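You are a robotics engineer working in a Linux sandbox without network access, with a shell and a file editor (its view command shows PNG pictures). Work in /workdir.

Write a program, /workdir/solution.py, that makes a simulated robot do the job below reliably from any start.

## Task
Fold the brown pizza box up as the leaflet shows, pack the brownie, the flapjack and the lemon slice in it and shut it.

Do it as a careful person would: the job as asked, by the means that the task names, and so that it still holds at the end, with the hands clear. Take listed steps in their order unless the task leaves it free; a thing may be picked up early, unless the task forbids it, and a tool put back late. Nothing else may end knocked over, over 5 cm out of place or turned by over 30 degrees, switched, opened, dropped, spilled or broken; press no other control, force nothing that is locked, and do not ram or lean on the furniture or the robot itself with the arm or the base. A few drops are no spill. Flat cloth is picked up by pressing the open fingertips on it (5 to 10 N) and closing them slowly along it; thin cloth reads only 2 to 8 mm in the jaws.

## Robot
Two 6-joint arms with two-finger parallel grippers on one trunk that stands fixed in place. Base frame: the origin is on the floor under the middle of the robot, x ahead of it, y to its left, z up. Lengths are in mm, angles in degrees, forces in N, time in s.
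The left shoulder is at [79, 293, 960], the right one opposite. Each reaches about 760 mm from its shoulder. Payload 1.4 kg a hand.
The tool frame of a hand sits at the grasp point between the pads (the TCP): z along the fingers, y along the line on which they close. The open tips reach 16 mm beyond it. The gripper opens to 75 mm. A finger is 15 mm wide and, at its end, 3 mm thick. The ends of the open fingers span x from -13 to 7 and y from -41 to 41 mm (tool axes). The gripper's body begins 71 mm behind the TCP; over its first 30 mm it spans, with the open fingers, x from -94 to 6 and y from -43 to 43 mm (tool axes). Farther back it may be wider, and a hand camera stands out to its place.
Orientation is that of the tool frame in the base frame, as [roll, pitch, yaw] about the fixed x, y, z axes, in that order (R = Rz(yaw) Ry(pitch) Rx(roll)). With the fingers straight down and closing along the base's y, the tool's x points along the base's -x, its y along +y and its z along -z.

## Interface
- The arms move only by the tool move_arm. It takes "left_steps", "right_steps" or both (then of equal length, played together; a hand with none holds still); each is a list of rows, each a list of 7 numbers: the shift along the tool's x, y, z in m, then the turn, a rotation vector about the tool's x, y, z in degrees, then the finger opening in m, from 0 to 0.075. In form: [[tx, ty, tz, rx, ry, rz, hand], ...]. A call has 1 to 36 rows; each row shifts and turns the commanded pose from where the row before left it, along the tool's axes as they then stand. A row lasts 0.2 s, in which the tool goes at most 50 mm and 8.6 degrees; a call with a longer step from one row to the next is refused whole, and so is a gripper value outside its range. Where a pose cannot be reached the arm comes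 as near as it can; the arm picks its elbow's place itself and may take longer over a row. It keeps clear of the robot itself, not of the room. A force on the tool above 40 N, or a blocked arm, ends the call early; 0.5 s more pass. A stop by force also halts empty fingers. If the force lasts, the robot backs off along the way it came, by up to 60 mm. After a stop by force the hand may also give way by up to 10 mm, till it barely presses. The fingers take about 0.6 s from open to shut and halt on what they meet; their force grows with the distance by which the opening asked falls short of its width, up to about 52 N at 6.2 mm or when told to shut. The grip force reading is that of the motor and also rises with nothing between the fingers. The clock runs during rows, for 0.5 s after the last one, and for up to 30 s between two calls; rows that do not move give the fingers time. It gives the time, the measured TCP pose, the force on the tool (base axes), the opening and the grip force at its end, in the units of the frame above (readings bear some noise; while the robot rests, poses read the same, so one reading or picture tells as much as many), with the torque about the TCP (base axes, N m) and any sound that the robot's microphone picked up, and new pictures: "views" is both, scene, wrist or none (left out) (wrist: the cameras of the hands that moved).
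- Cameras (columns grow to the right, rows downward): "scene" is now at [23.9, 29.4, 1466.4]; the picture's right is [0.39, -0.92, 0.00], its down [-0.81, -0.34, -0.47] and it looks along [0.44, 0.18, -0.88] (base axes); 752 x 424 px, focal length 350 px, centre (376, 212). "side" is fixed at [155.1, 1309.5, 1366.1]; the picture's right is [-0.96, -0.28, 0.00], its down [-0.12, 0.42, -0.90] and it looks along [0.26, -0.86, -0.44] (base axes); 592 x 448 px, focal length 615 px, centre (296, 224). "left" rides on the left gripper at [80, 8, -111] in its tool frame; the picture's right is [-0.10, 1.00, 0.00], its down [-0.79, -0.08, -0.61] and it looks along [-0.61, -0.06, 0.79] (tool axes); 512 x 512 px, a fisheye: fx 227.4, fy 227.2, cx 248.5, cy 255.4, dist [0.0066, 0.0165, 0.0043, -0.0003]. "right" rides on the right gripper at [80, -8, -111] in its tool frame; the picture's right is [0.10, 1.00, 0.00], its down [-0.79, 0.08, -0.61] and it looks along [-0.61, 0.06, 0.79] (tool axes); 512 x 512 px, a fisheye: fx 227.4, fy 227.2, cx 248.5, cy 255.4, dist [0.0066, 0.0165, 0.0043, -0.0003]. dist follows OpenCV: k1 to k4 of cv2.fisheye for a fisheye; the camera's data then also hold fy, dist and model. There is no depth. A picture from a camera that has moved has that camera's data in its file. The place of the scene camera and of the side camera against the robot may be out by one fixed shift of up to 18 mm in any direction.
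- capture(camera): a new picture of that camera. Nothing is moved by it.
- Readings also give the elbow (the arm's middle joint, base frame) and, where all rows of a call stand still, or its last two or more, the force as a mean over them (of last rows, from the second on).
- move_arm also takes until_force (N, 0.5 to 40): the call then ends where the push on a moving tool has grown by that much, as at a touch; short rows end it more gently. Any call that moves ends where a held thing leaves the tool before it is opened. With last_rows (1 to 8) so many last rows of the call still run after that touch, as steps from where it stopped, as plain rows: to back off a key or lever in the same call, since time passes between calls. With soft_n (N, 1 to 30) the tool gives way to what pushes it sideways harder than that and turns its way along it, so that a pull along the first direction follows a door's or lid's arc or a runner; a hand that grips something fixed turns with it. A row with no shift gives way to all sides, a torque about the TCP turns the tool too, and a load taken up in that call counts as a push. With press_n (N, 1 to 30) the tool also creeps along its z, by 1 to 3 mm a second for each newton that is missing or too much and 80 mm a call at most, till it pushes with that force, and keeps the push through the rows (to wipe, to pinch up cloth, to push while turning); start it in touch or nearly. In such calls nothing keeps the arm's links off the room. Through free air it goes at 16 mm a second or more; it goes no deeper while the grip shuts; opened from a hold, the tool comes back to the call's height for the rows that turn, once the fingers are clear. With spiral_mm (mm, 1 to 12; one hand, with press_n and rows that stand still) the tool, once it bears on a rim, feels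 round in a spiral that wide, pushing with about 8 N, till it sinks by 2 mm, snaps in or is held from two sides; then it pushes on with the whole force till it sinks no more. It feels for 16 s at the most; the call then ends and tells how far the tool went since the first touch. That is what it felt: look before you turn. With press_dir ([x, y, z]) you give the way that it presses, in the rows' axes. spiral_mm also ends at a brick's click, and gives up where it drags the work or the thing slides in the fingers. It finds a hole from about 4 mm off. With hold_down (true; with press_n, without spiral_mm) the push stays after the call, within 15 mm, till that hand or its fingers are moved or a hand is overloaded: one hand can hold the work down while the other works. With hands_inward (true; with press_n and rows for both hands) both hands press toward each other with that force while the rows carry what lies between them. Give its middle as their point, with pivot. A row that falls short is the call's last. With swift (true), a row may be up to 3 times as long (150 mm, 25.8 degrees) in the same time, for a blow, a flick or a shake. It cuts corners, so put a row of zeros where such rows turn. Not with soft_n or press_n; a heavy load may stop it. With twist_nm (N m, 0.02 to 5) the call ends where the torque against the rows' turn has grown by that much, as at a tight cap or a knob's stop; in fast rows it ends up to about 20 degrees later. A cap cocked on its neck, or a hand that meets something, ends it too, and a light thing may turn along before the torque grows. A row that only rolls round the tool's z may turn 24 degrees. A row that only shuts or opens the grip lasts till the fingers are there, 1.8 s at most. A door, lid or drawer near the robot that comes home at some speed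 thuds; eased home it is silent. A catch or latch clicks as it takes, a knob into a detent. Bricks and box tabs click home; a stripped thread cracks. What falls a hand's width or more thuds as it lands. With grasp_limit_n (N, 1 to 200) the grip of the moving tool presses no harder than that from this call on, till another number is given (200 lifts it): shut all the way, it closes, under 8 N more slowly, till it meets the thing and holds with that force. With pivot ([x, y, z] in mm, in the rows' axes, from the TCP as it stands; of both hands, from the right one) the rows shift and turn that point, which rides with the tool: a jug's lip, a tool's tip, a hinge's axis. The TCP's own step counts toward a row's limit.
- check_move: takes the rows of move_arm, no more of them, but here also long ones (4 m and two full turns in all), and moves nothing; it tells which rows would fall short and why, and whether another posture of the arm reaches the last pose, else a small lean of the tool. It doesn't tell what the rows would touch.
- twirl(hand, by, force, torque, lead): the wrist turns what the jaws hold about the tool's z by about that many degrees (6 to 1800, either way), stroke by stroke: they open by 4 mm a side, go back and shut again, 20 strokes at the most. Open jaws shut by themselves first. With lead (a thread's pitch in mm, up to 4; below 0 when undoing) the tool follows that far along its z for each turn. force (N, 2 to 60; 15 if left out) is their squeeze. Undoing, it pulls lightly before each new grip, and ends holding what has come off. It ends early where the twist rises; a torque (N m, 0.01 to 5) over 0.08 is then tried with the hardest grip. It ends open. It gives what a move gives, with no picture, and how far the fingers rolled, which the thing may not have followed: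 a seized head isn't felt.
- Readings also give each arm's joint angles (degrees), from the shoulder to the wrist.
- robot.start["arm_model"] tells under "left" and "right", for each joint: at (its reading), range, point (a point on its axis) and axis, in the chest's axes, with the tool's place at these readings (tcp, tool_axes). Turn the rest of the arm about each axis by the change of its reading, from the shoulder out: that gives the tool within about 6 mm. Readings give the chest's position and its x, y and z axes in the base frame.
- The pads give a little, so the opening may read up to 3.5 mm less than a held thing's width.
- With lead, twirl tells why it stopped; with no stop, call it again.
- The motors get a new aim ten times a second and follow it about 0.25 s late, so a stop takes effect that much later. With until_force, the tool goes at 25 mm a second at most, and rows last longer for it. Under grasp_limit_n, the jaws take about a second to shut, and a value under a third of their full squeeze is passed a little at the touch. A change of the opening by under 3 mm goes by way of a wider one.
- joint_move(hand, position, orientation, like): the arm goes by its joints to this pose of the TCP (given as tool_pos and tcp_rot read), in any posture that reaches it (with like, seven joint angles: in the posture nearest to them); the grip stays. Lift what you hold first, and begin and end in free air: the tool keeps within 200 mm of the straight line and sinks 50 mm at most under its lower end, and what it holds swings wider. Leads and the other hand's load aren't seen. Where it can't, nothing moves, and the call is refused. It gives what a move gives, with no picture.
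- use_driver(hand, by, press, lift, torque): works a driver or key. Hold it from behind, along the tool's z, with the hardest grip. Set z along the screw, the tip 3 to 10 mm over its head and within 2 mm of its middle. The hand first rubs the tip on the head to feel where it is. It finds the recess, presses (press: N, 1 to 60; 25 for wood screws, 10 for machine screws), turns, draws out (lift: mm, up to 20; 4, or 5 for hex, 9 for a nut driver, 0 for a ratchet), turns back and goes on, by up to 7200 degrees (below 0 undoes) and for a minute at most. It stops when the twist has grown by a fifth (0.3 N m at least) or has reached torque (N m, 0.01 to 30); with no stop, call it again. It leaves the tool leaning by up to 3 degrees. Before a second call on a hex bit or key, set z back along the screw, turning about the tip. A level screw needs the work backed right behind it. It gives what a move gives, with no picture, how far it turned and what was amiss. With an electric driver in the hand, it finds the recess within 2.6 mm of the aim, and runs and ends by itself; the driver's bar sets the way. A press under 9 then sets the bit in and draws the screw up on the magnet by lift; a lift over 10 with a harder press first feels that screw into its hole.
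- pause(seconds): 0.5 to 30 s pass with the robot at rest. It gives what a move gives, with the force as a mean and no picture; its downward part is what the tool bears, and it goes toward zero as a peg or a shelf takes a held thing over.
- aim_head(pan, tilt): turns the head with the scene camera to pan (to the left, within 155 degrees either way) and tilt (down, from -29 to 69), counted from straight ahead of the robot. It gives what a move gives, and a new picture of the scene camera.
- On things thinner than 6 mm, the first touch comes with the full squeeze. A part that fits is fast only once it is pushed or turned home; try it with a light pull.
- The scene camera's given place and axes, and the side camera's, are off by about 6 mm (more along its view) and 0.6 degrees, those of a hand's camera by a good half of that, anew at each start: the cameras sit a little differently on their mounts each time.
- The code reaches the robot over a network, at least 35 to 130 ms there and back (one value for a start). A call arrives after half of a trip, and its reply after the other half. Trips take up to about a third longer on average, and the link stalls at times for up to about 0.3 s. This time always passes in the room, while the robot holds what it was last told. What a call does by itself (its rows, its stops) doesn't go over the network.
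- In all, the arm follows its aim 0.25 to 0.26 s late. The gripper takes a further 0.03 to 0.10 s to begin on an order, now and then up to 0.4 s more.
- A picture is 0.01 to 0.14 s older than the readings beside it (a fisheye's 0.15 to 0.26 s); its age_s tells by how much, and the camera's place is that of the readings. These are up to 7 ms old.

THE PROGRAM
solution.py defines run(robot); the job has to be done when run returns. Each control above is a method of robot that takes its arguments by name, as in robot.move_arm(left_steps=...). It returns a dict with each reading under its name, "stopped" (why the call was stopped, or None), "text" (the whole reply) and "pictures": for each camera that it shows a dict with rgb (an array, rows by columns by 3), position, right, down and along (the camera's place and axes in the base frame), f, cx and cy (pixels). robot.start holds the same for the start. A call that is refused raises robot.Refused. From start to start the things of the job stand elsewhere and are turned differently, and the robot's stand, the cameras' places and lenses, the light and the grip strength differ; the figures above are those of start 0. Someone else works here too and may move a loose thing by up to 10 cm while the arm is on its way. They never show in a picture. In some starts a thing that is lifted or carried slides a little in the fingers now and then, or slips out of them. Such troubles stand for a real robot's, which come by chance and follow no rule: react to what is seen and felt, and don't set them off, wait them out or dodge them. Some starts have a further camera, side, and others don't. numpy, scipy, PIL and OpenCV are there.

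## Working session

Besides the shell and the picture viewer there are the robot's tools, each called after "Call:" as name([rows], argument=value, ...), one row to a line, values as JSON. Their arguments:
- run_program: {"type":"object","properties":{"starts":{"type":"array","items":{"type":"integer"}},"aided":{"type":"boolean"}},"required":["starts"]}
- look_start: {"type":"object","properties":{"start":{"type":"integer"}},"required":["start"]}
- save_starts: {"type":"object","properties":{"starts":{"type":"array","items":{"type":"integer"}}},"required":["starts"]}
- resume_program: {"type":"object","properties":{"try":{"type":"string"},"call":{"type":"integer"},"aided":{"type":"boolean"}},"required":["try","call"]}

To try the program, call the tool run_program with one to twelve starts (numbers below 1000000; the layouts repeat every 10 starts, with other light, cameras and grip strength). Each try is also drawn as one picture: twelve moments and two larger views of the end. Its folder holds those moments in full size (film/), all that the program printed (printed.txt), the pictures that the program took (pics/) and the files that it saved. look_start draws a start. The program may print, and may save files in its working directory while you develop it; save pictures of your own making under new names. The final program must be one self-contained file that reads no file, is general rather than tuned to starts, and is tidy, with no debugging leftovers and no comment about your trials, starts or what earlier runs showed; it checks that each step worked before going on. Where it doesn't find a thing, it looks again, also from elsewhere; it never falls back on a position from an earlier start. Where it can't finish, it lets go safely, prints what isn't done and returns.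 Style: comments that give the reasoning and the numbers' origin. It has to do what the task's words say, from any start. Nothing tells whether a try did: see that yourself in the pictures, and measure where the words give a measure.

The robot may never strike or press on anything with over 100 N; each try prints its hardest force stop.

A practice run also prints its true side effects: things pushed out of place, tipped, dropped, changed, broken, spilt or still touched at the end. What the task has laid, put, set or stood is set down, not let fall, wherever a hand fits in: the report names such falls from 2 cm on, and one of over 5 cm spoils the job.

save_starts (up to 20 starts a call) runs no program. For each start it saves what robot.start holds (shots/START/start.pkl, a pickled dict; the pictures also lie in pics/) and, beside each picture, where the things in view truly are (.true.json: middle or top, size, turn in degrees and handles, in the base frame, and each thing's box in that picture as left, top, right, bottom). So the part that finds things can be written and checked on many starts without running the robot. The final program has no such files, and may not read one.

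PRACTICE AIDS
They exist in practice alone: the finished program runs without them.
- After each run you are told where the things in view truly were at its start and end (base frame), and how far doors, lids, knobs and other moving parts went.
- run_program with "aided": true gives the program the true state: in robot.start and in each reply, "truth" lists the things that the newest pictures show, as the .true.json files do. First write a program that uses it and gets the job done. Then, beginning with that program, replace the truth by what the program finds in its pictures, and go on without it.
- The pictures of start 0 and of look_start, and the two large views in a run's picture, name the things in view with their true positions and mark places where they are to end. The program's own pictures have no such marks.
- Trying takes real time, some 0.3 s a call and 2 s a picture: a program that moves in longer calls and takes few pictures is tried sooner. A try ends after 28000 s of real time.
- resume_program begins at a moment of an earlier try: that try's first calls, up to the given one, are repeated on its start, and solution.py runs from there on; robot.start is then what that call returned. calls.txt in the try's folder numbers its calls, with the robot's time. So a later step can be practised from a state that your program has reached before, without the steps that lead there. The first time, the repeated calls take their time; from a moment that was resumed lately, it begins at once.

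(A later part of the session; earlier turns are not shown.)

View /workdir/tmp/a.png

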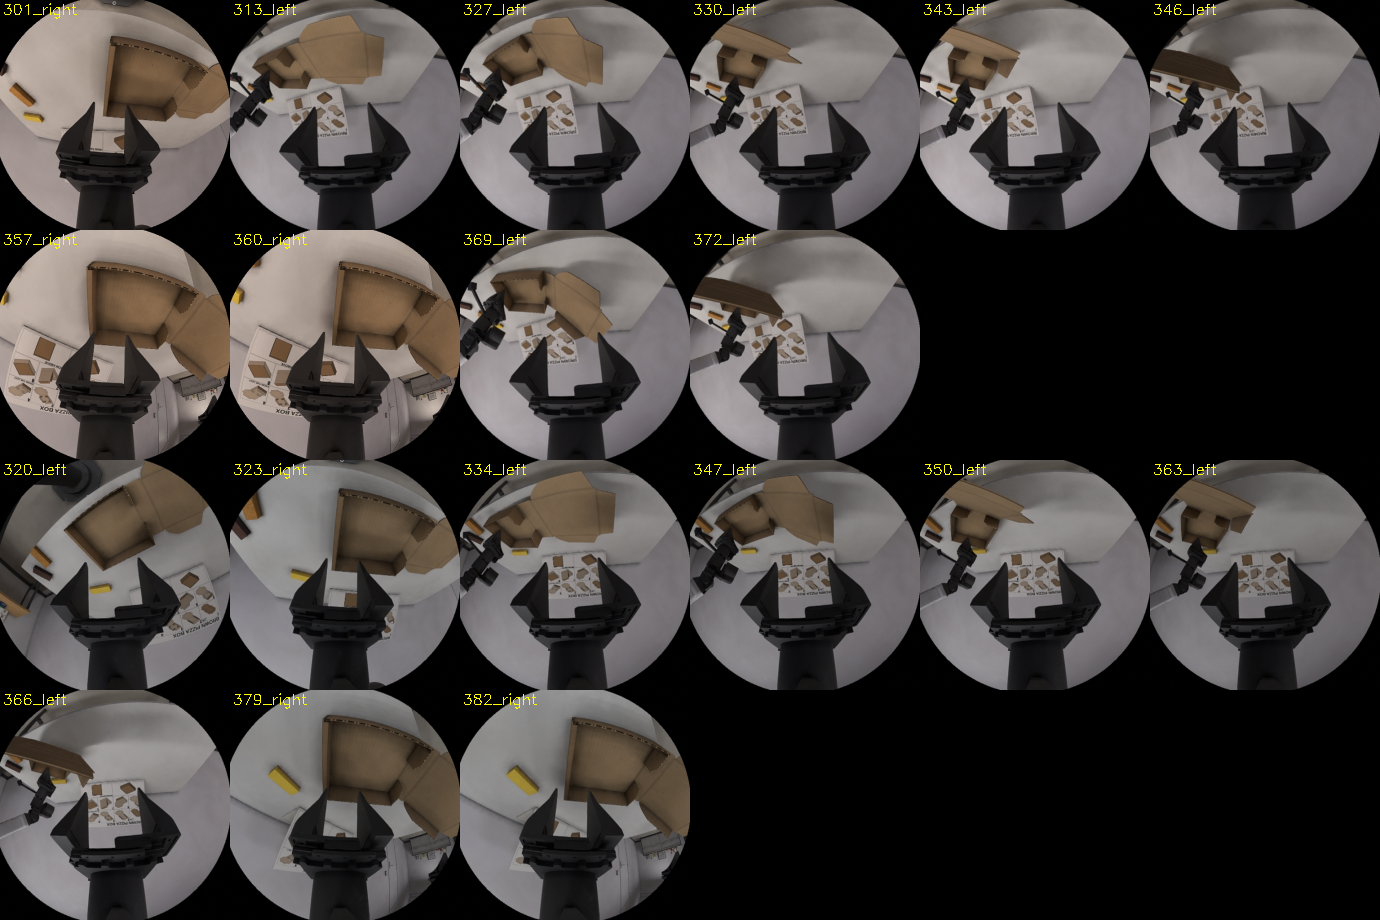

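Call:
run_program(starts=[31340,42451,53562,64673,75784,86895,97906,108017,219128,330239,441346,552453])

```text
start 31340: the program ran to its end; ended at 1058 s after 481 calls; force stops 0; side effects: none; picture: runs/085_start31340/film.png
truly, at the start (base frame, mm): brown pizza box middle [458.0, 228.0, 741.0], turned -4.0 degrees; brownie middle [405.0, -169.0, 750.0], turned -7.0 degrees; brown pizza box inside top [458.0, 230.0, 743.0], turned -4.0 degrees; flapjack middle [408.0, -67.0, 750.0], turned -80.0 degrees; lemon slice middle [685.0, -143.0, 750.0], turned 64.0 degrees; brown pizza box left side middle [340.0, 236.0, 741.0], turned to 0.0 degrees (shut 90.0, open 0.0); brown pizza box left front ear middle [332.0, 114.0, 741.0], turned to -0.0 degrees (shut 90.0, open 0.0); brown pizza box front wall middle [450.0, 105.0, 741.0], turned to -0.0 degrees (shut 90.0, open 0.0); brown pizza box left back ear middle [349.0, 358.0, 741.0], turned to 0.0 degrees (shut 90.0, open 0.0); brown pizza box wall top middle [448.0, 75.0, 741.0], turned to -0.0 degrees (shut 90.0, open 0.0); brown pizza box inner wall middle [446.0, 46.0, 741.0], turned to -0.0 degrees (shut 90.0, open 0.0); brown pizza box back wall middle [466.0, 351.0, 741.0], turned to -0.0 degrees (shut 90.0, open 0.0); brown pizza box right side middle [576.0, 220.0, 741.0], turned to 0.0 degrees (shut 90.0, open 0.0); brown pizza box right front ear middle [567.0, 98.0, 741.0], turned to -0.0 degrees (shut 90.0, open 0.0); brown pizza box left lid wing middle [367.0, 480.0, 741.0], turned to 0.0 degrees (shut 90.0, open 0.0); brown pizza box right back ear middle [584.0, 342.0, 741.0], turned to 0.0 degrees (shut 90.0, open 0.0)
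truly, at the end (base frame, mm): brown pizza box middle [417.0, 88.0, 741.0], turned 6.0 degrees; brownie middle [405.0, 153.0, 753.0], turned 1.0 degrees; brown pizza box inside top [417.0, 90.0, 743.0], turned 6.0 degrees; flapjack middle [412.0, 112.0, 753.0], turned 180.0 degrees; lemon slice middle [407.0, 48.0, 753.0], turned 8.0 degrees; brown pizza box left back ear middle [344.0, 174.0, 768.0], turned to 89.6 degrees (shut 90.0, open 0.0); brown pizza box back wall middle [406.0, 185.0, 768.0], turned to 89.4 degrees (shut 90.0, open 0.0); brown pizza box right back ear middle [468.0, 188.0, 768.0], turned to 89.6 degrees (shut 90.0, open 0.0); brown pizza box lid middle [416.0, 94.0, 791.0], turned to 92.7 degrees (shut 90.0, open 0.0); brown pizza box left lid wing middle [330.0, 81.0, 770.0], turned to 89.5 degrees (shut 90.0, open 0.0); brown pizza box left side middle [326.0, 78.0, 768.0], turned to 89.5 degrees (shut 90.0, open 0.0); brown pizza box right lid wing middle [503.0, 101.0, 770.0], turned to 89.2 degrees (shut 90.0, open 0.0); brown pizza box right side middle [508.0, 99.0, 768.0], turned to 89.5 degrees (shut 90.0, open 0.0); brown pizza box wall top middle [427.0, -5.0, 795.0], turned to 79.4 degrees (shut 90.0, open 0.0); brown pizza box left front ear middle [365.0, -12.0, 768.0], turned to 89.6 degrees (shut 90.0, open 0.0); brown pizza box lid flap middle [426.0, 3.0, 766.0], turned to 87.4 degrees (shut 90.0, open 0.0)
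truly, parts that move: brown pizza box left side turns from 90 (shut) to 0 (open) degrees: 0 at the start, 0 to 144.1 on the way, 89.5 at the end; brown pizza box left front ear turns from 90 (shut) to 0 (open) degrees: -0 at the start, -21.8 to 148.2 on the way, 89.6 at the end; brown pizza box front wall turns from 90 (shut) to 0 (open) degrees: -0 at the start, -0.9 to 90.6 on the way, 89.6 at the end; brown pizza box left back ear turns from 90 (shut) to 0 (open) degrees: 0 at the start, -21.7 to 155.2 on the way, 89.6 at the end; brown pizza box wall top turns from 90 (shut) to 0 (open) degrees: -0 at the start, -0.4 to 98.3 on the way, 79.4 at the end; brown pizza box inner wall turns from 90 (shut) to 0 (open) degrees: -0 at the start, -0 to 109.2 on the way, 99.7 at the end; brown pizza box back wall turns from 90 (shut) to 0 (open) degrees: -0 at the start, -1 to 90.5 on the way, 89.4 at the end; brown pizza box right side turns from 90 (shut) to 0 (open) degrees: 0 at the start, 0 to 143 on the way, 89.5 at the end
The box is folded, packed and shut.

start 42451: the program ran to its end; ended at 961 s after 417 calls; force stops 0; side effects: none; picture: runs/085_start42451/film.png
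truly, at the start (base frame, mm): brown pizza box middle [496.0, 136.0, 741.0], turned 2.0 degrees; brownie middle [418.0, -224.0, 750.0], turned 92.0 degrees; brown pizza box inside top [496.0, 137.0, 743.0], turned 2.0 degrees; flapjack middle [545.0, -190.0, 750.0], turned 36.0 degrees; lemon slice middle [711.0, -198.0, 750.0], turned 18.0 degrees; brown pizza box left front ear middle [381.0, 10.0, 741.0], turned to -0.0 degrees (shut 90.0, open 0.0); brown pizza box left side middle [378.0, 132.0, 741.0], turned to 0.0 degrees (shut 90.0, open 0.0); brown pizza box inner wall middle [501.0, -47.0, 741.0], turned to -0.0 degrees (shut 90.0, open 0.0); brown pizza box wall top middle [500.0, -17.0, 741.0], turned to -0.0 degrees (shut 90.0, open 0.0); brown pizza box left back ear middle [374.0, 255.0, 741.0], turned to 0.0 degrees (shut 90.0, open 0.0); brown pizza box front wall middle [499.0, 13.0, 741.0], turned to -0.0 degrees (shut 90.0, open 0.0); brown pizza box back wall middle [492.0, 259.0, 741.0], turned to -0.0 degrees (shut 90.0, open 0.0); brown pizza box right front ear middle [617.0, 17.0, 741.0], turned to -0.0 degrees (shut 90.0, open 0.0); brown pizza box left lid wing middle [381.0, 377.0, 741.0], turned to 0.0 degrees (shut 90.0, open 0.0); brown pizza box right side middle [614.0, 139.0, 741.0], turned to 0.0 degrees (shut 90.0, open 0.0); brown pizza box lid middle [489.0, 377.0, 741.0], turned to 0.0 degrees (shut 90.0, open 0.0)
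truly, at the end (base frame, mm): brown pizza box middle [433.0, 15.0, 741.0], turned 22.0 degrees; brownie middle [407.0, 72.0, 753.0], turned 19.0 degrees; brown pizza box inside top [433.0, 16.0, 743.0], turned 22.0 degrees; flapjack middle [418.0, 33.0, 753.0], turned 19.0 degrees; lemon slice middle [786.0, -244.0, 750.0], turned 21.0 degrees; brown pizza box lid flap middle [327.0, 280.0, 896.0], turned to 67.6 degrees (shut 90.0, open 0.0); brown pizza box lid middle [353.0, 216.0, 822.0], turned to 5.2 degrees (shut 90.0, open 0.0); brown pizza box right lid wing middle [437.0, 240.0, 841.0], turned to 89.1 degrees (shut 90.0, open 0.0); brown pizza box left lid wing middle [275.0, 175.0, 841.0], turned to 89.1 degrees (shut 90.0, open 0.0); brown pizza box back wall middle [389.0, 126.0, 755.0], turned to 30.4 degrees (shut 90.0, open 0.0); brown pizza box right back ear middle [456.0, 127.0, 769.0], turned to 85.3 degrees (shut 90.0, open 0.0); brown pizza box left back ear middle [341.0, 78.0, 769.0], turned to 91.2 degrees (shut 90.0, open 0.0); brown pizza box left front ear middle [410.0, -95.0, 769.0], turned to 89.6 degrees (shut 90.0, open 0.0); brown pizza box wall top middle [468.0, -72.0, 795.0], turned to 80.1 degrees (shut 90.0, open 0.0)
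truly, parts that move: brown pizza box left front ear turns from 90 (shut) to 0 (open) degrees: -0 at the start, -17.7 to 154 on the way, 89.6 at the end; brown pizza box left side turns from 90 (shut) to 0 (open) degrees: 0 at the start, 0 to 142.6 on the way, 88.8 at the end; brown pizza box inner wall turns from 90 (shut) to 0 (open) degrees: -0 at the start, -0 to 110.1 on the way, 99 at the end; brown pizza box wall top turns from 90 (shut) to 0 (open) degrees: -0 at the start, -0.3 to 97.5 on the way, 80.1 at the end; brown pizza box left back ear turns from 90 (shut) to 0 (open) degrees: 0 at the start, -17.7 to 155.9 on the way, 91.2 at the end; brown pizza box front wall turns from 90 (shut) to 0 (open) degrees: -0 at the start, -0.1 to 90.7 on the way, 89.5 at the end; brown pizza box back wall turns from 90 (shut) to 0 (open) degrees: -0 at the start, -2.5 to 34.1 on the way, 30.4 at the end; brown pizza box right front ear turns from 90 (shut) to 0 (open) degrees: -0 at the start, -17.8 to 149.6 on the way, 89.6 at the end
packing the lemon slice: the right hand cannot reach [ 779. -244.  820.]
packing the lemon slice: the right hand cannot reach [ 779. -244.  820.]
packing the lemon slice: the right hand cannot reach [ 779. -244.  820.]
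packing the lemon slice: the right hand cannot reach [ 779. -244.  820.]
packing the lemon slice: the right hand cannot reach [ 779. -244.  820.]
packing the lemon slice: the right hand cannot reach [ 779. -244.  820.]
packing the lemon slice: the right hand cannot reach [ 779. -244.  820.]
packing the lemon slice: the right hand cannot reach [ 779. -244.  820.]
pack the cakes: packing the lemon slice did not work
Not done: pack the cakes; shut the lid

start 53562: the program ran to its end; ended at 1042 s after 457 calls; force stops 0; side effects: none; picture: runs/085_start53562/film.png
truly, at the start (base frame, mm): brown pizza box middle [497.0, 46.0, 741.0], turned 17.0 degrees; brownie middle [374.0, -317.0, 750.0], turned 42.0 degrees; brown pizza box inside top [497.0, 48.0, 743.0], turned 17.0 degrees; flapjack middle [518.0, -269.0, 750.0], turned 28.0 degrees; lemon slice middle [666.0, -298.0, 750.0], turned 90.0 degrees; brown pizza box left back ear middle [349.0, 129.0, 741.0], turned to 0.0 degrees (shut 90.0, open 0.0); brown pizza box left side middle [384.0, 12.0, 741.0], turned to 0.0 degrees (shut 90.0, open 0.0); brown pizza box left lid wing middle [324.0, 249.0, 741.0], turned to 0.0 degrees (shut 90.0, open 0.0); brown pizza box left front ear middle [420.0, -105.0, 741.0], turned to -0.0 degrees (shut 90.0, open 0.0); brown pizza box back wall middle [462.0, 164.0, 741.0], turned to -0.0 degrees (shut 90.0, open 0.0); brown pizza box lid middle [428.0, 277.0, 741.0], turned to 0.0 degrees (shut 90.0, open 0.0); brown pizza box inner wall middle [550.0, -129.0, 741.0], turned to -0.0 degrees (shut 90.0, open 0.0); brown pizza box front wall middle [533.0, -72.0, 741.0], turned to -0.0 degrees (shut 90.0, open 0.0); brown pizza box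 wall top middle [541.0, -101.0, 741.0], turned to -0.0 degrees (shut 90.0, open 0.0); brown pizza box right back ear middle [575.0, 197.0, 741.0], turned to 0.0 degrees (shut 90.0, open 0.0); brown pizza box right side middle [611.0, 80.0, 741.0], turned to 0.0 degrees (shut 90.0, open 0.0)
truly, at the end (base frame, mm): brown pizza box middle [427.0, 78.0, 741.0], turned 6.0 degrees; brownie middle [420.0, 97.0, 753.0], turned 2.0 degrees; brown pizza box inside top [426.0, 79.0, 743.0], turned 6.0 degrees; flapjack middle [413.0, 137.0, 753.0], turned 2.0 degrees; lemon slice middle [416.0, 35.0, 753.0], turned 6.0 degrees; brown pizza box left back ear middle [355.0, 162.0, 768.0], turned to 93.2 degrees (shut 90.0, open 0.0); brown pizza box back wall middle [417.0, 174.0, 768.0], turned to 89.4 degrees (shut 90.0, open 0.0); brown pizza box right back ear middle [479.0, 177.0, 768.0], turned to 89.6 degrees (shut 90.0, open 0.0); brown pizza box lid middle [426.0, 83.0, 791.0], turned to 92.6 degrees (shut 90.0, open 0.0); brown pizza box left lid wing middle [339.0, 72.0, 770.0], turned to 88.8 degrees (shut 90.0, open 0.0); brown pizza box left side middle [335.0, 68.0, 768.0], turned to 89.6 degrees (shut 90.0, open 0.0); brown pizza box right lid wing middle [513.0, 89.0, 770.0], turned to 90.0 degrees (shut 90.0, open 0.0); brown pizza box right side middle [518.0, 87.0, 768.0], turned to 89.5 degrees (shut 90.0, open 0.0); brown pizza box wall top middle [436.0, -15.0, 795.0], turned to 78.7 degrees (shut 90.0, open 0.0); brown pizza box left front ear middle [374.0, -22.0, 768.0], turned to 89.6 degrees (shut 90.0, open 0.0); brown pizza box lid flap middle [435.0, -8.0, 766.0], turned to 87.5 degrees (shut 90.0, open 0.0)
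truly, parts that move: brown pizza box left back ear turns from 90 (shut) to 0 (open) degrees: 0 at the start, -26.7 to 161.8 on the way, 93.2 at the end; brown pizza box left side turns from 90 (shut) to 0 (open) degrees: 0 at the start, 0 to 145.9 on the way, 89.6 at the end; brown pizza box left lid wing turns from 90 (shut) to 0 (open) degrees: 0 at the start, -0.9 to 150.4 on the way, 88.8 at the end; brown pizza box left front ear turns from 90 (shut) to 0 (open) degrees: -0 at the start, -26.8 to 147.4 on the way, 89.6 at the end; brown pizza box back wall turns from 90 (shut) to 0 (open) degrees: -0 at the start, -2.5 to 90.5 on the way, 89.4 at the end; brown pizza box lid turns from 90 (shut) to 0 (open) degrees: 0 at the start, -1.3 to 92.6 on the way, 92.6 at the end; brown pizza box inner wall turns from 90 (shut) to 0 (open) degrees: -0 at the start, -0 to 110.6 on the way, 100.4 at the end; brown pizza box front wall turns from 90 (shut) to 0 (open) degrees: -0 at the start, -0.4 to 90.5 on the way, 89.6 at the end
The box is folded, packed and shut.

start 64673: the program ran to its end; ended at 1054 s after 467 calls; force stops 0; side effects: none; picture: runs/085_start64673/film.png
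truly, at the start (base frame, mm): brown pizza box middle [457.0, 71.0, 741.0], turned 22.0 degrees; brownie middle [300.0, -272.0, 750.0], turned 165.0 degrees; brown pizza box inside top [456.0, 73.0, 743.0], turned 22.0 degrees; flapjack middle [467.0, -188.0, 750.0], turned -166.0 degrees; lemon slice middle [460.0, -303.0, 750.0], turned -168.0 degrees; brown pizza box left side middle [348.0, 26.0, 741.0], turned to 0.0 degrees (shut 90.0, open 0.0); brown pizza box left back ear middle [301.0, 140.0, 741.0], turned to 0.0 degrees (shut 90.0, open 0.0); brown pizza box left front ear middle [394.0, -87.0, 741.0], turned to -0.0 degrees (shut 90.0, open 0.0); brown pizza box back wall middle [410.0, 185.0, 741.0], turned to -0.0 degrees (shut 90.0, open 0.0); brown pizza box left lid wing middle [264.0, 257.0, 741.0], turned to 0.0 degrees (shut 90.0, open 0.0); brown pizza box inner wall middle [526.0, -98.0, 741.0], turned to -0.0 degrees (shut 90.0, open 0.0); brown pizza box front wall middle [504.0, -43.0, 741.0], turned to -0.0 degrees (shut 90.0, open 0.0); brown pizza box wall top middle [515.0, -70.0, 741.0], turned to -0.0 degrees (shut 90.0, open 0.0); brown pizza box lid middle [365.0, 294.0, 741.0], turned to 0.0 degrees (shut 90.0, open 0.0); brown pizza box right side middle [566.0, 116.0, 741.0], turned to 0.0 degrees (shut 90.0, open 0.0); brown pizza box right back ear middle [520.0, 230.0, 741.0], turned to 0.0 degrees (shut 90.0, open 0.0)
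truly, at the end (base frame, mm): brown pizza box middle [430.0, 76.0, 741.0], turned 6.0 degrees; brownie middle [425.0, 38.0, 753.0], turned -175.0 degrees; brown pizza box inside top [430.0, 77.0, 743.0], turned 6.0 degrees; flapjack middle [424.0, 134.0, 753.0], turned -179.0 degrees; lemon slice middle [420.0, 93.0, 753.0], turned -178.0 degrees; brown pizza box left back ear middle [359.0, 161.0, 768.0], turned to 93.0 degrees (shut 90.0, open 0.0); brown pizza box back wall middle [420.0, 172.0, 768.0], turned to 89.6 degrees (shut 90.0, open 0.0); brown pizza box right back ear middle [483.0, 175.0, 768.0], turned to 89.6 degrees (shut 90.0, open 0.0); brown pizza box lid middle [430.0, 81.0, 791.0], turned to 92.5 degrees (shut 90.0, open 0.0); brown pizza box left lid wing middle [343.0, 69.0, 770.0], turned to 89.8 degrees (shut 90.0, open 0.0); brown pizza box left side middle [339.0, 66.0, 768.0], turned to 89.6 degrees (shut 90.0, open 0.0); brown pizza box right lid wing middle [517.0, 87.0, 770.0], turned to 89.7 degrees (shut 90.0, open 0.0); brown pizza box right side middle [522.0, 85.0, 768.0], turned to 89.5 degrees (shut 90.0, open 0.0); brown pizza box wall top middle [440.0, -17.0, 795.0], turned to 79.9 degrees (shut 90.0, open 0.0); brown pizza box left front ear middle [378.0, -24.0, 768.0], turned to 89.6 degrees (shut 90.0, open 0.0); brown pizza box lid flap middle [439.0, -10.0, 766.0], turned to 87.7 degrees (shut 90.0, open 0.0)
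truly, parts that move: brown pizza box left side turns from 90 (shut) to 0 (open) degrees: 0 at the start, 0 to 143.8 on the way, 89.6 at the end; brown pizza box left back ear turns from 90 (shut) to 0 (open) degrees: 0 at the start, -21.1 to 160.9 on the way, 93 at the end; brown pizza box left front ear turns from 90 (shut) to 0 (open) degrees: -0 at the start, -21.2 to 155.5 on the way, 89.6 at the end; brown pizza box back wall turns from 90 (shut) to 0 (open) degrees: -0 at the start, -2.5 to 90.5 on the way, 89.6 at the end; brown pizza box left lid wing turns from 90 (shut) to 0 (open) degrees: 0 at the start, -0.7 to 151.5 on the way, 89.8 at the end; brown pizza box inner wall turns from 90 (shut) to 0 (open) degrees: -0 at the start, -0.9 to 108.5 on the way, 99.2 at the end; brown pizza box front wall turns from 90 (shut) to 0 (open) degrees: -0 at the start, -1.2 to 90.7 on the way, 89.6 at the end; brown pizza box wall top turns from 90 (shut) to 0 (open) degrees: -0 at the start, -0.8 to 98.1 on the way, 79.9 at the end
The box is folded, packed and shut.

start 75784: the program ran to its end; ended at 1031 s after 459 calls; force stops 0; side effects: none; picture: runs/085_start75784/film.png
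truly, at the start (base frame, mm): brown pizza box middle [389.0, 133.0, 741.0], turned -11.0 degrees; brownie middle [327.0, -165.0, 750.0], turned 137.0 degrees; brown pizza box inside top [389.0, 135.0, 743.0], turned -11.0 degrees; flapjack middle [475.0, -177.0, 750.0], turned 128.0 degrees; lemon slice middle [594.0, -144.0, 750.0], turned 126.0 degrees; brown pizza box left side middle [273.0, 156.0, 741.0], turned to 0.0 degrees (shut 90.0, open 0.0); brown pizza box left front ear middle [249.0, 35.0, 741.0], turned to -0.0 degrees (shut 90.0, open 0.0); brown pizza box front wall middle [365.0, 12.0, 741.0], turned to -0.0 degrees (shut 90.0, open 0.0); brown pizza box wall top middle [359.0, -17.0, 741.0], turned to -0.0 degrees (shut 90.0, open 0.0); brown pizza box inner wall middle [353.0, -46.0, 741.0], turned to -0.0 degrees (shut 90.0, open 0.0); brown pizza box left back ear middle [296.0, 276.0, 741.0], turned to 0.0 degrees (shut 90.0, open 0.0); brown pizza box back wall middle [412.0, 254.0, 741.0], turned to -0.0 degrees (shut 90.0, open 0.0); brown pizza box right side middle [505.0, 110.0, 741.0], turned to 0.0 degrees (shut 90.0, open 0.0); brown pizza box right front ear middle [481.0, -10.0, 741.0], turned to -0.0 degrees (shut 90.0, open 0.0); brown pizza box right back ear middle [528.0, 230.0, 741.0], turned to 0.0 degrees (shut 90.0, open 0.0); brown pizza box left lid wing middle [330.0, 394.0, 741.0], turned to 0.0 degrees (shut 90.0, open 0.0)
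truly, at the end (base frame, mm): brown pizza box middle [424.0, 81.0, 741.0], turned 5.0 degrees; brownie middle [416.0, 103.0, 753.0], turned -178.0 degrees; brown pizza box inside top [424.0, 83.0, 743.0], turned 5.0 degrees; flapjack middle [407.0, 143.0, 753.0], turned -178.0 degrees; lemon slice middle [417.0, 41.0, 753.0], turned -174.0 degrees; brown pizza box left back ear middle [354.0, 168.0, 768.0], turned to 91.0 degrees (shut 90.0, open 0.0); brown pizza box back wall middle [415.0, 178.0, 768.0], turned to 89.4 degrees (shut 90.0, open 0.0); brown pizza box right back ear middle [478.0, 180.0, 768.0], turned to 89.6 degrees (shut 90.0, open 0.0); brown pizza box lid middle [424.0, 87.0, 791.0], turned to 92.7 degrees (shut 90.0, open 0.0); brown pizza box left lid wing middle [337.0, 76.0, 770.0], turned to 89.3 degrees (shut 90.0, open 0.0); brown pizza box left side middle [333.0, 73.0, 768.0], turned to 89.6 degrees (shut 90.0, open 0.0); brown pizza box right lid wing middle [511.0, 92.0, 770.0], turned to 89.6 degrees (shut 90.0, open 0.0); brown pizza box right side middle [515.0, 89.0, 768.0], turned to 89.5 degrees (shut 90.0, open 0.0); brown pizza box wall top middle [432.0, -12.0, 795.0], turned to 80.6 degrees (shut 90.0, open 0.0); brown pizza box left front ear middle [370.0, -17.0, 768.0], turned to 89.6 degrees (shut 90.0, open 0.0); brown pizza box lid flap middle [432.0, -4.0, 766.0], turned to 87.5 degrees (shut 90.0, open 0.0)
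truly, parts that move: brown pizza box left side turns from 90 (shut) to 0 (open) degrees: 0 at the start, 0 to 144.6 on the way, 89.6 at the end; brown pizza box left front ear turns from 90 (shut) to 0 (open) degrees: -0 at the start, -23.2 to 150.3 on the way, 89.6 at the end; brown pizza box front wall turns from 90 (shut) to 0 (open) degrees: -0 at the start, -0.1 to 90.5 on the way, 89.5 at the end; brown pizza box wall top turns from 90 (shut) to 0 (open) degrees: -0 at the start, -0.1 to 97.6 on the way, 80.6 at the end; brown pizza box inner wall turns from 90 (shut) to 0 (open) degrees: -0 at the start, -0 to 107.5 on the way, 98.5 at the end; brown pizza box left back ear turns from 90 (shut) to 0 (open) degrees: 0 at the start, -23.1 to 158 on the way, 91 at the end; brown pizza box back wall turns from 90 (shut) to 0 (open) degrees: -0 at the start, -1.8 to 90.5 on the way, 89.4 at the end; brown pizza box right side turns from 90 (shut) to 0 (open) degrees: 0 at the start, 0 to 142 on the way, 89.5 at the end
The box is folded, packed and shut.

start 86895: the program ran to its end; ended at 959 s after 425 calls; force stops 0; side effects: lemon slice was dropped, not set down; lemon slice was let fall 7 cm into its place; picture: runs/085_start86895/film.png
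truly, at the start (base frame, mm): brown pizza box middle [479.0, 292.0, 741.0], turned 21.0 degrees; brownie middle [408.0, -150.0, 750.0], turned -4.0 degrees; brown pizza box inside top [479.0, 294.0, 743.0], turned 21.0 degrees; flapjack middle [396.0, -24.0, 750.0], turned -55.0 degrees; lemon slice middle [528.0, -44.0, 750.0], turned 160.0 degrees; brown pizza box left side middle [369.0, 250.0, 741.0], turned to 0.0 degrees (shut 90.0, open 0.0); brown pizza box left back ear middle [325.0, 365.0, 741.0], turned to 0.0 degrees (shut 90.0, open 0.0); brown pizza box left front ear middle [413.0, 136.0, 741.0], turned to -0.0 degrees (shut 90.0, open 0.0); brown pizza box back wall middle [435.0, 407.0, 741.0], turned to -0.0 degrees (shut 90.0, open 0.0); brown pizza box front wall middle [523.0, 177.0, 741.0], turned to -0.0 degrees (shut 90.0, open 0.0); brown pizza box wall top middle [534.0, 149.0, 741.0], turned to -0.0 degrees (shut 90.0, open 0.0); brown pizza box left lid wing middle [291.0, 482.0, 741.0], turned to 0.0 degrees (shut 90.0, open 0.0); brown pizza box inner wall middle [544.0, 122.0, 741.0], turned to -0.0 degrees (shut 90.0, open 0.0); brown pizza box right side middle [590.0, 334.0, 741.0], turned to 0.0 degrees (shut 90.0, open 0.0); brown pizza box lid middle [393.0, 518.0, 741.0], turned to 0.0 degrees (shut 90.0, open 0.0); brown pizza box right back ear middle [546.0, 449.0, 741.0], turned to 0.0 degrees (shut 90.0, open 0.0)
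truly, at the end (base frame, mm): brown pizza box middle [433.0, 14.0, 741.0], turned 21.0 degrees; brownie middle [404.0, -141.0, 750.0], turned 5.0 degrees; brown pizza box inside top [432.0, 15.0, 743.0], turned 21.0 degrees; flapjack middle [354.0, -226.0, 750.0], turned 179.0 degrees; lemon slice middle [473.0, -203.0, 750.0], turned 170.0 degrees; brown pizza box lid flap middle [329.0, 279.0, 898.0], turned to 67.9 degrees (shut 90.0, open 0.0); brown pizza box lid middle [354.0, 215.0, 822.0], turned to 5.0 degrees (shut 90.0, open 0.0); brown pizza box right lid wing middle [439.0, 238.0, 841.0], turned to 88.8 degrees (shut 90.0, open 0.0); brown pizza box left lid wing middle [276.0, 174.0, 841.0], turned to 89.3 degrees (shut 90.0, open 0.0); brown pizza box back wall middle [389.0, 125.0, 755.0], turned to 30.9 degrees (shut 90.0, open 0.0); brown pizza box right back ear middle [457.0, 125.0, 769.0], turned to 87.1 degrees (shut 90.0, open 0.0); brown pizza box left back ear middle [341.0, 77.0, 769.0], turned to 91.3 degrees (shut 90.0, open 0.0); brown pizza box left front ear middle [409.0, -96.0, 769.0], turned to 89.6 degrees (shut 90.0, open 0.0); brown pizza box wall top middle [467.0, -73.0, 795.0], turned to 83.4 degrees (shut 90.0, open 0.0)
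truly, parts that move: brown pizza box left side turns from 90 (shut) to 0 (open) degrees: 0 at the start, 0 to 143.1 on the way, 88.9 at the end; brown pizza box left back ear turns from 90 (shut) to 0 (open) degrees: 0 at the start, -19 to 156.1 on the way, 91.3 at the end; brown pizza box left front ear turns from 90 (shut) to 0 (open) degrees: -0 at the start, -19.1 to 142.2 on the way, 89.6 at the end; brown pizza box back wall turns from 90 (shut) to 0 (open) degrees: -0 at the start, -0.9 to 35.5 on the way, 30.9 at the end; brown pizza box front wall turns from 90 (shut) to 0 (open) degrees: -0 at the start, -0.1 to 90.6 on the way, 89.5 at the end; brown pizza box wall top turns from 90 (shut) to 0 (open) degrees: -0 at the start, -0.2 to 98.2 on the way, 83.4 at the end; brown pizza box left lid wing turns from 90 (shut) to 0 (open) degrees: 0 at the start, -0.4 to 151.7 on the way, 89.3 at the end; brown pizza box inner wall turns from 90 (shut) to 0 (open) degrees: -0 at the start, -0 to 108.9 on the way, 95.8 at the end
packing the lemon slice: a move was cut short: stopped in row 8 (right hand): the held thing left the tool; the commanded pose is now the measured one
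checking on packing the lemon slice: the lemon slice is nowhere to be seen
pack the cakes: the lemon slice is nowhere to be seen
Not done: pack the cakes; shut the lid

start 97906: the program ran to its end; ended at 1060 s after 479 calls; force stops 0; side effects: none; picture: runs/085_start97906/film.png
truly, at the start (base frame, mm): brown pizza box middle [492.0, 44.0, 741.0], turned 18.0 degrees; brownie middle [371.0, -211.0, 750.0], turned 83.0 degrees; brown pizza box inside top [492.0, 46.0, 743.0], turned 18.0 degrees; flapjack middle [484.0, -273.0, 750.0], turned -77.0 degrees; lemon slice middle [611.0, -240.0, 750.0], turned 16.0 degrees; brown pizza box left back ear middle [342.0, 124.0, 741.0], turned to 0.0 degrees (shut 90.0, open 0.0); brown pizza box left side middle [380.0, 7.0, 741.0], turned to 0.0 degrees (shut 90.0, open 0.0); brown pizza box left front ear middle [418.0, -109.0, 741.0], turned to -0.0 degrees (shut 90.0, open 0.0); brown pizza box left lid wing middle [314.0, 243.0, 741.0], turned to 0.0 degrees (shut 90.0, open 0.0); brown pizza box back wall middle [454.0, 161.0, 741.0], turned to -0.0 degrees (shut 90.0, open 0.0); brown pizza box lid middle [417.0, 273.0, 741.0], turned to 0.0 degrees (shut 90.0, open 0.0); brown pizza box inner wall middle [549.0, -130.0, 741.0], turned to -0.0 degrees (shut 90.0, open 0.0); brown pizza box wall top middle [540.0, -102.0, 741.0], turned to -0.0 degrees (shut 90.0, open 0.0); brown pizza box front wall middle [531.0, -73.0, 741.0], turned to -0.0 degrees (shut 90.0, open 0.0); brown pizza box right back ear middle [567.0, 197.0, 741.0], turned to 0.0 degrees (shut 90.0, open 0.0); brown pizza box right side middle [605.0, 81.0, 741.0], turned to 0.0 degrees (shut 90.0, open 0.0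)
truly, at the end (base frame, mm): brown pizza box middle [431.0, 89.0, 741.0], turned 6.0 degrees; brownie middle [421.0, 148.0, 753.0], turned 3.0 degrees; brown pizza box inside top [431.0, 91.0, 743.0], turned 6.0 degrees; flapjack middle [423.0, 107.0, 753.0], turned 2.0 degrees; lemon slice middle [418.0, 46.0, 753.0], turned 6.0 degrees; brown pizza box left back ear middle [359.0, 176.0, 768.0], turned to 89.6 degrees (shut 90.0, open 0.0); brown pizza box back wall middle [421.0, 185.0, 768.0], turned to 89.3 degrees (shut 90.0, open 0.0); brown pizza box right back ear middle [483.0, 188.0, 768.0], turned to 89.6 degrees (shut 90.0, open 0.0); brown pizza box lid middle [430.0, 95.0, 791.0], turned to 92.8 degrees (shut 90.0, open 0.0); brown pizza box left lid wing middle [344.0, 83.0, 770.0], turned to 89.4 degrees (shut 90.0, open 0.0); brown pizza box left side middle [340.0, 80.0, 768.0], turned to 89.5 degrees (shut 90.0, open 0.0); brown pizza box right lid wing middle [517.0, 101.0, 770.0], turned to 90.0 degrees (shut 90.0, open 0.0); brown pizza box right side middle [522.0, 98.0, 768.0], turned to 89.5 degrees (shut 90.0, open 0.0); brown pizza box wall top middle [440.0, -4.0, 795.0], turned to 77.7 degrees (shut 90.0, open 0.0); brown pizza box left front ear middle [378.0, -10.0, 768.0], turned to 89.6 degrees (shut 90.0, open 0.0); brown pizza box lid flap middle [439.0, 3.0, 766.0], turned to 87.3 degrees (shut 90.0, open 0.0)
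truly, parts that move: brown pizza box left back ear turns from 90 (shut) to 0 (open) degrees: 0 at the start, -8.1 to 152.3 on the way, 89.6 at the end; brown pizza box left side turns from 90 (shut) to 0 (open) degrees: 0 at the start, 0 to 138.6 on the way, 89.5 at the end; brown pizza box left front ear turns from 90 (shut) to 0 (open) degrees: -0 at the start, -10 to 145.7 on the way, 89.6 at the end; brown pizza box left lid wing turns from 90 (shut) to 0 (open) degrees: 0 at the start, -0.4 to 151.1 on the way, 89.4 at the end; brown pizza box back wall turns from 90 (shut) to 0 (open) degrees: -0 at the start, -0.5 to 90.5 on the way, 89.3 at the end; brown pizza box lid turns from 90 (shut) to 0 (open) degrees: 0 at the start, -1.2 to 92.8 on the way, 92.8 at the end; brown pizza box inner wall turns from 90 (shut) to 0 (open) degrees: -0 at the start, -0 to 108.7 on the way, 101.4 at the end; brown pizza box wall top turns from 90 (shut) to 0 (open) degrees: -0 at the start, -0.3 to 90.8 on the way, 77.7 at the end
packing the brownie: the brownie has been moved
The box is folded, packed and shut.

start 108017: the program ran to its end; ended at 1104 s after 497 calls; force stops 0; side effects: none; picture: runs/085_start108017/film.png
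truly, at the start (base frame, mm): brown pizza box middle [445.0, 280.0, 741.0], turned 12.0 degrees; brownie middle [331.0, -145.0, 750.0], turned -84.0 degrees; brown pizza box inside top [444.0, 282.0, 743.0], turned 12.0 degrees; flapjack middle [580.0, -146.0, 750.0], turned -82.0 degrees; lemon slice middle [432.0, -47.0, 750.0], turned 159.0 degrees; brown pizza box left side middle [329.0, 255.0, 741.0], turned to 0.0 degrees (shut 90.0, open 0.0); brown pizza box left front ear middle [355.0, 135.0, 741.0], turned to -0.0 degrees (shut 90.0, open 0.0); brown pizza box left back ear middle [304.0, 375.0, 741.0], turned to 0.0 degrees (shut 90.0, open 0.0); brown pizza box front wall middle [470.0, 159.0, 741.0], turned to -0.0 degrees (shut 90.0, open 0.0); brown pizza box back wall middle [419.0, 400.0, 741.0], turned to -0.0 degrees (shut 90.0, open 0.0); brown pizza box wall top middle [477.0, 130.0, 741.0], turned to -0.0 degrees (shut 90.0, open 0.0); brown pizza box inner wall middle [483.0, 101.0, 741.0], turned to -0.0 degrees (shut 90.0, open 0.0); brown pizza box right side middle [560.0, 305.0, 741.0], turned to 0.0 degrees (shut 90.0, open 0.0); brown pizza box left lid wing middle [288.0, 497.0, 741.0], turned to 0.0 degrees (shut 90.0, open 0.0); brown pizza box right front ear middle [586.0, 185.0, 741.0], turned to -0.0 degrees (shut 90.0, open 0.0); brown pizza box lid middle [394.0, 516.0, 741.0], turned to 0.0 degrees (shut 90.0, open 0.0)
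truly, at the end (base frame, mm): brown pizza box middle [414.0, 84.0, 741.0], turned 4.0 degrees; brownie middle [404.0, 106.0, 753.0], turned -177.0 degrees; brown pizza box inside top [414.0, 86.0, 743.0], turned 4.0 degrees; flapjack middle [408.0, 43.0, 753.0], turned -176.0 degrees; lemon slice middle [390.0, 146.0, 753.0], turned -177.0 degrees; brown pizza box left back ear middle [345.0, 173.0, 768.0], turned to 89.6 degrees (shut 90.0, open 0.0); brown pizza box back wall middle [407.0, 181.0, 768.0], turned to 89.3 degrees (shut 90.0, open 0.0); brown pizza box right back ear middle [469.0, 182.0, 768.0], turned to 89.6 degrees (shut 90.0, open 0.0); brown pizza box lid middle [414.0, 90.0, 791.0], turned to 92.8 degrees (shut 90.0, open 0.0); brown pizza box left lid wing middle [327.0, 80.0, 770.0], turned to 89.1 degrees (shut 90.0, open 0.0); brown pizza box left side middle [323.0, 77.0, 768.0], turned to 89.5 degrees (shut 90.0, open 0.0); brown pizza box right lid wing middle [501.0, 93.0, 770.0], turned to 89.3 degrees (shut 90.0, open 0.0); brown pizza box right side middle [506.0, 91.0, 768.0], turned to 89.5 degrees (shut 90.0, open 0.0); brown pizza box wall top middle [421.0, -9.0, 795.0], turned to 85.3 degrees (shut 90.0, open 0.0); brown pizza box left front ear middle [359.0, -14.0, 768.0], turned to 89.6 degrees (shut 90.0, open 0.0); brown pizza box lid flap middle [421.0, -2.0, 766.0], turned to 87.3 degrees (shut 90.0, open 0.0)
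truly, parts that move: brown pizza box left side turns from 90 (shut) to 0 (open) degrees: 0 at the start, 0 to 145.2 on the way, 89.5 at the end; brown pizza box left front ear turns from 90 (shut) to 0 (open) degrees: -0 at the start, -24.9 to 141.4 on the way, 89.6 at the end; brown pizza box left back ear turns from 90 (shut) to 0 (open) degrees: 0 at the start, -24.9 to 153.8 on the way, 89.6 at the end; brown pizza box front wall turns from 90 (shut) to 0 (open) degrees: -0 at the start, -0.1 to 90.6 on the way, 89.5 at the end; brown pizza box back wall turns from 90 (shut) to 0 (open) degrees: -0 at the start, -1.3 to 90.5 on the way, 89.3 at the end; brown pizza box wall top turns from 90 (shut) to 0 (open) degrees: -0 at the start, -0.2 to 97.5 on the way, 85.3 at the end; brown pizza box inner wall turns from 90 (shut) to 0 (open) degrees: -0 at the start, -0 to 107.8 on the way, 93.9 at the end; brown pizza box right side turns from 90 (shut) to 0 (open) degrees: 0 at the start, 0 to 143.1 on the way, 89.5 at the end
The box is folded, packed and shut.

start 219128: the program ran to its end; ended at 1115 s after 506 calls; force stops 0; side effects: none; picture: runs/085_start219128/film.png
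truly, at the start (base frame, mm): brown pizza box middle [457.0, 251.0, 741.0], turned -16.0 degrees; brownie middle [398.0, -256.0, 750.0], turned -160.0 degrees; brown pizza box inside top [458.0, 253.0, 743.0], turned -16.0 degrees; flapjack middle [479.0, -40.0, 750.0], turned 124.0 degrees; lemon slice middle [634.0, -75.0, 750.0], turned -105.0 degrees; brown pizza box left front ear middle [309.0, 167.0, 741.0], turned to -0.0 degrees (shut 90.0, open 0.0); brown pizza box front wall middle [422.0, 133.0, 741.0], turned to -0.0 degrees (shut 90.0, open 0.0); brown pizza box wall top middle [414.0, 104.0, 741.0], turned to -0.0 degrees (shut 90.0, open 0.0); brown pizza box inner wall middle [405.0, 76.0, 741.0], turned to -0.0 degrees (shut 90.0, open 0.0); brown pizza box left side middle [344.0, 285.0, 741.0], turned to 0.0 degrees (shut 90.0, open 0.0); brown pizza box right front ear middle [535.0, 100.0, 741.0], turned to -0.0 degrees (shut 90.0, open 0.0); brown pizza box right side middle [570.0, 218.0, 741.0], turned to 0.0 degrees (shut 90.0, open 0.0); brown pizza box left back ear middle [379.0, 402.0, 741.0], turned to 0.0 degrees (shut 90.0, open 0.0); brown pizza box back wall middle [492.0, 369.0, 741.0], turned to -0.0 degrees (shut 90.0, open 0.0); brown pizza box right back ear middle [605.0, 335.0, 741.0], turned to 0.0 degrees (shut 90.0, open 0.0); brown pizza box left lid wing middle [423.0, 517.0, 741.0], turned to 0.0 degrees (shut 90.0, open 0.0)
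truly, at the end (base frame, mm): brown pizza box middle [414.0, 82.0, 741.0], turned 6.0 degrees; brownie middle [402.0, 142.0, 753.0], turned -178.0 degrees; brown pizza box inside top [414.0, 83.0, 743.0], turned 6.0 degrees; flapjack middle [410.0, 101.0, 753.0], turned -179.0 degrees; lemon slice middle [403.0, 41.0, 753.0], turned -175.0 degrees; brown pizza box left back ear middle [343.0, 168.0, 768.0], turned to 89.6 degrees (shut 90.0, open 0.0); brown pizza box back wall middle [404.0, 178.0, 768.0], turned to 89.6 degrees (shut 90.0, open 0.0); brown pizza box right back ear middle [467.0, 181.0, 768.0], turned to 89.6 degrees (shut 90.0, open 0.0); brown pizza box lid middle [414.0, 87.0, 791.0], turned to 92.5 degrees (shut 90.0, open 0.0); brown pizza box left lid wing middle [327.0, 75.0, 770.0], turned to 89.3 degrees (shut 90.0, open 0.0); brown pizza box left side middle [323.0, 72.0, 768.0], turned to 89.5 degrees (shut 90.0, open 0.0); brown pizza box right lid wing middle [501.0, 93.0, 770.0], turned to 89.3 degrees (shut 90.0, open 0.0); brown pizza box right side middle [505.0, 91.0, 768.0], turned to 89.5 degrees (shut 90.0, open 0.0); brown pizza box wall top middle [424.0, -11.0, 795.0], turned to 80.4 degrees (shut 90.0, open 0.0); brown pizza box left front ear middle [362.0, -18.0, 768.0], turned to 89.6 degrees (shut 90.0, open 0.0); brown pizza box lid flap middle [423.0, -4.0, 766.0], turned to 87.7 degrees (shut 90.0, open 0.0)
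truly, parts that move: brown pizza box left front ear turns from 90 (shut) to 0 (open) degrees: -0 at the start, -24.7 to 144.6 on the way, 89.6 at the end; brown pizza box front wall turns from 90 (shut) to 0 (open) degrees: -0 at the start, -0.1 to 90.5 on the way, 89.5 at the end; brown pizza box wall top turns from 90 (shut) to 0 (open) degrees: -0 at the start, -0.3 to 97.3 on the way, 80.4 at the end; brown pizza box inner wall turns from 90 (shut) to 0 (open) degrees: -0 at the start, -0 to 109.7 on the way, 98.7 at the end; brown pizza box left side turns from 90 (shut) to 0 (open) degrees: 0 at the start, 0 to 145.1 on the way, 89.5 at the end; brown pizza box right front ear turns from 90 (shut) to 0 (open) degrees: -0 at the start, -25.2 to 150.9 on the way, 89.6 at the end; brown pizza box right side turns from 90 (shut) to 0 (open) degrees: 0 at the start, 0 to 145.3 on the way, 89.5 at the end; brown pizza box left back ear turns from 90 (shut) to 0 (open) degrees: 0 at the start, -24.7 to 154.2 on the way, 89.6 at the end
packing the brownie: the fingers did not get the brownie across its width
The box is folded, packed and shut.

start 330239: the program ran to its end; ended at 1156 s after 524 calls; force stops 0; side effects: none; picture: runs/085_start330239/film.png
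truly, at the start (base frame, mm): brown pizza box middle [522.0, 115.0, 741.0], turned 9.0 degrees; brownie middle [409.0, -139.0, 750.0], turned -82.0 degrees; brown pizza box inside top [521.0, 117.0, 743.0], turned 9.0 degrees; flapjack middle [564.0, -153.0, 750.0], turned -129.0 degrees; lemon slice middle [704.0, -135.0, 750.0], turned -87.0 degrees; brown pizza box left side middle [405.0, 96.0, 741.0], turned to 0.0 degrees (shut 90.0, open 0.0); brown pizza box left back ear middle [386.0, 217.0, 741.0], turned to 0.0 degrees (shut 90.0, open 0.0); brown pizza box left front ear middle [425.0, -25.0, 741.0], turned to -0.0 degrees (shut 90.0, open 0.0); brown pizza box back wall middle [502.0, 237.0, 741.0], turned to -0.0 degrees (shut 90.0, open 0.0); brown pizza box left lid wing middle [376.0, 339.0, 741.0], turned to 0.0 degrees (shut 90.0, open 0.0); brown pizza box front wall middle [542.0, -7.0, 741.0], turned to -0.0 degrees (shut 90.0, open 0.0); brown pizza box lid middle [483.0, 353.0, 741.0], turned to 0.0 degrees (shut 90.0, open 0.0); brown pizza box wall top middle [546.0, -36.0, 741.0], turned to -0.0 degrees (shut 90.0, open 0.0); brown pizza box inner wall middle [551.0, -65.0, 741.0], turned to -0.0 degrees (shut 90.0, open 0.0); brown pizza box right side middle [638.0, 134.0, 741.0], turned to 0.0 degrees (shut 90.0, open 0.0); brown pizza box right back ear middle [618.0, 255.0, 741.0], turned to 0.0 degrees (shut 90.0, open 0.0)
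truly, at the end (base frame, mm): brown pizza box middle [433.0, 86.0, 741.0], turned 6.0 degrees; brownie middle [421.0, 145.0, 753.0], turned -177.0 degrees; brown pizza box inside top [432.0, 87.0, 743.0], turned 6.0 degrees; flapjack middle [424.0, 104.0, 753.0], turned -178.0 degrees; lemon slice middle [419.0, 47.0, 753.0], turned -175.0 degrees; brown pizza box left back ear middle [361.0, 172.0, 768.0], turned to 89.6 degrees (shut 90.0, open 0.0); brown pizza box back wall middle [423.0, 182.0, 768.0], turned to 89.7 degrees (shut 90.0, open 0.0); brown pizza box right back ear middle [485.0, 185.0, 768.0], turned to 89.6 degrees (shut 90.0, open 0.0); brown pizza box lid middle [432.0, 91.0, 791.0], turned to 92.4 degrees (shut 90.0, open 0.0); brown pizza box left lid wing middle [346.0, 79.0, 770.0], turned to 89.5 degrees (shut 90.0, open 0.0); brown pizza box left side middle [341.0, 77.0, 768.0], turned to 89.5 degrees (shut 90.0, open 0.0); brown pizza box right lid wing middle [519.0, 97.0, 770.0], turned to 89.2 degrees (shut 90.0, open 0.0); brown pizza box right side middle [524.0, 95.0, 768.0], turned to 89.5 degrees (shut 90.0, open 0.0); brown pizza box wall top middle [442.0, -8.0, 795.0], turned to 78.7 degrees (shut 90.0, open 0.0); brown pizza box left front ear middle [380.0, -14.0, 768.0], turned to 89.6 degrees (shut 90.0, open 0.0); brown pizza box inner wall middle [441.0, -4.0, 770.0], turned to 100.4 degrees (shut 90.0, open 0.0)
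truly, parts that move: brown pizza box left side turns from 90 (shut) to 0 (open) degrees: 0 at the start, 0 to 141 on the way, 89.5 at the end; brown pizza box left back ear turns from 90 (shut) to 0 (open) degrees: 0 at the start, -13 to 153.8 on the way, 89.6 at the end; brown pizza box left front ear turns from 90 (shut) to 0 (open) degrees: -0 at the start, -13.1 to 145.2 on the way, 89.6 at the end; brown pizza box back wall turns from 90 (shut) to 0 (open) degrees: -0 at the start, -2.5 to 90.5 on the way, 89.7 at the end; brown pizza box left lid wing turns from 90 (shut) to 0 (open) degrees: 0 at the start, 0 to 151.2 on the way, 89.5 at the end; brown pizza box front wall turns from 90 (shut) to 0 (open) degrees: -0 at the start, -0.1 to 90.9 on the way, 89.6 at the end; brown pizza box lid turns from 90 (shut) to 0 (open) degrees: 0 at the start, -1.3 to 92.4 on the way, 92.4 at the end; brown pizza box wall top turns from 90 (shut) to 0 (open) degrees: -0 at the start, -0.3 to 97.1 on the way, 78.7 at the end
packing the brownie: the brownie has been moved
packing the flapjack: a move was cut short: stopped in row 8 (right hand): the held thing left the tool; the commanded pose is now the measured one
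The box is folded, packed and shut.

start 441346: the program ran to its end; ended at 1021 s after 457 calls; force stops 0; side effects: none; picture: runs/085_start441346/film.png
truly, at the start (base frame, mm): brown pizza box middle [492.0, 44.0, 741.0], turned 18.0 degrees; brownie middle [371.0, -211.0, 750.0], turned 83.0 degrees; brown pizza box inside top [492.0, 46.0, 743.0], turned 18.0 degrees; flapjack middle [484.0, -273.0, 750.0], turned -77.0 degrees; lemon slice middle [611.0, -240.0, 750.0], turned 16.0 degrees; brown pizza box left back ear middle [342.0, 124.0, 741.0], turned to 0.0 degrees (shut 90.0, open 0.0); brown pizza box left side middle [380.0, 7.0, 741.0], turned to 0.0 degrees (shut 90.0, open 0.0); brown pizza box left lid wing middle [314.0, 243.0, 741.0], turned to 0.0 degrees (shut 90.0, open 0.0); brown pizza box left front ear middle [418.0, -109.0, 741.0], turned to -0.0 degrees (shut 90.0, open 0.0); brown pizza box back wall middle [454.0, 161.0, 741.0], turned to -0.0 degrees (shut 90.0, open 0.0); brown pizza box lid middle [417.0, 273.0, 741.0], turned to 0.0 degrees (shut 90.0, open 0.0); brown pizza box inner wall middle [549.0, -130.0, 741.0], turned to -0.0 degrees (shut 90.0, open 0.0); brown pizza box wall top middle [540.0, -102.0, 741.0], turned to -0.0 degrees (shut 90.0, open 0.0); brown pizza box front wall middle [531.0, -73.0, 741.0], turned to -0.0 degrees (shut 90.0, open 0.0); brown pizza box right back ear middle [567.0, 197.0, 741.0], turned to 0.0 degrees (shut 90.0, open 0.0); brown pizza box right side middle [605.0, 81.0, 741.0], turned to 0.0 degrees (shut 90.0, open 0.0)
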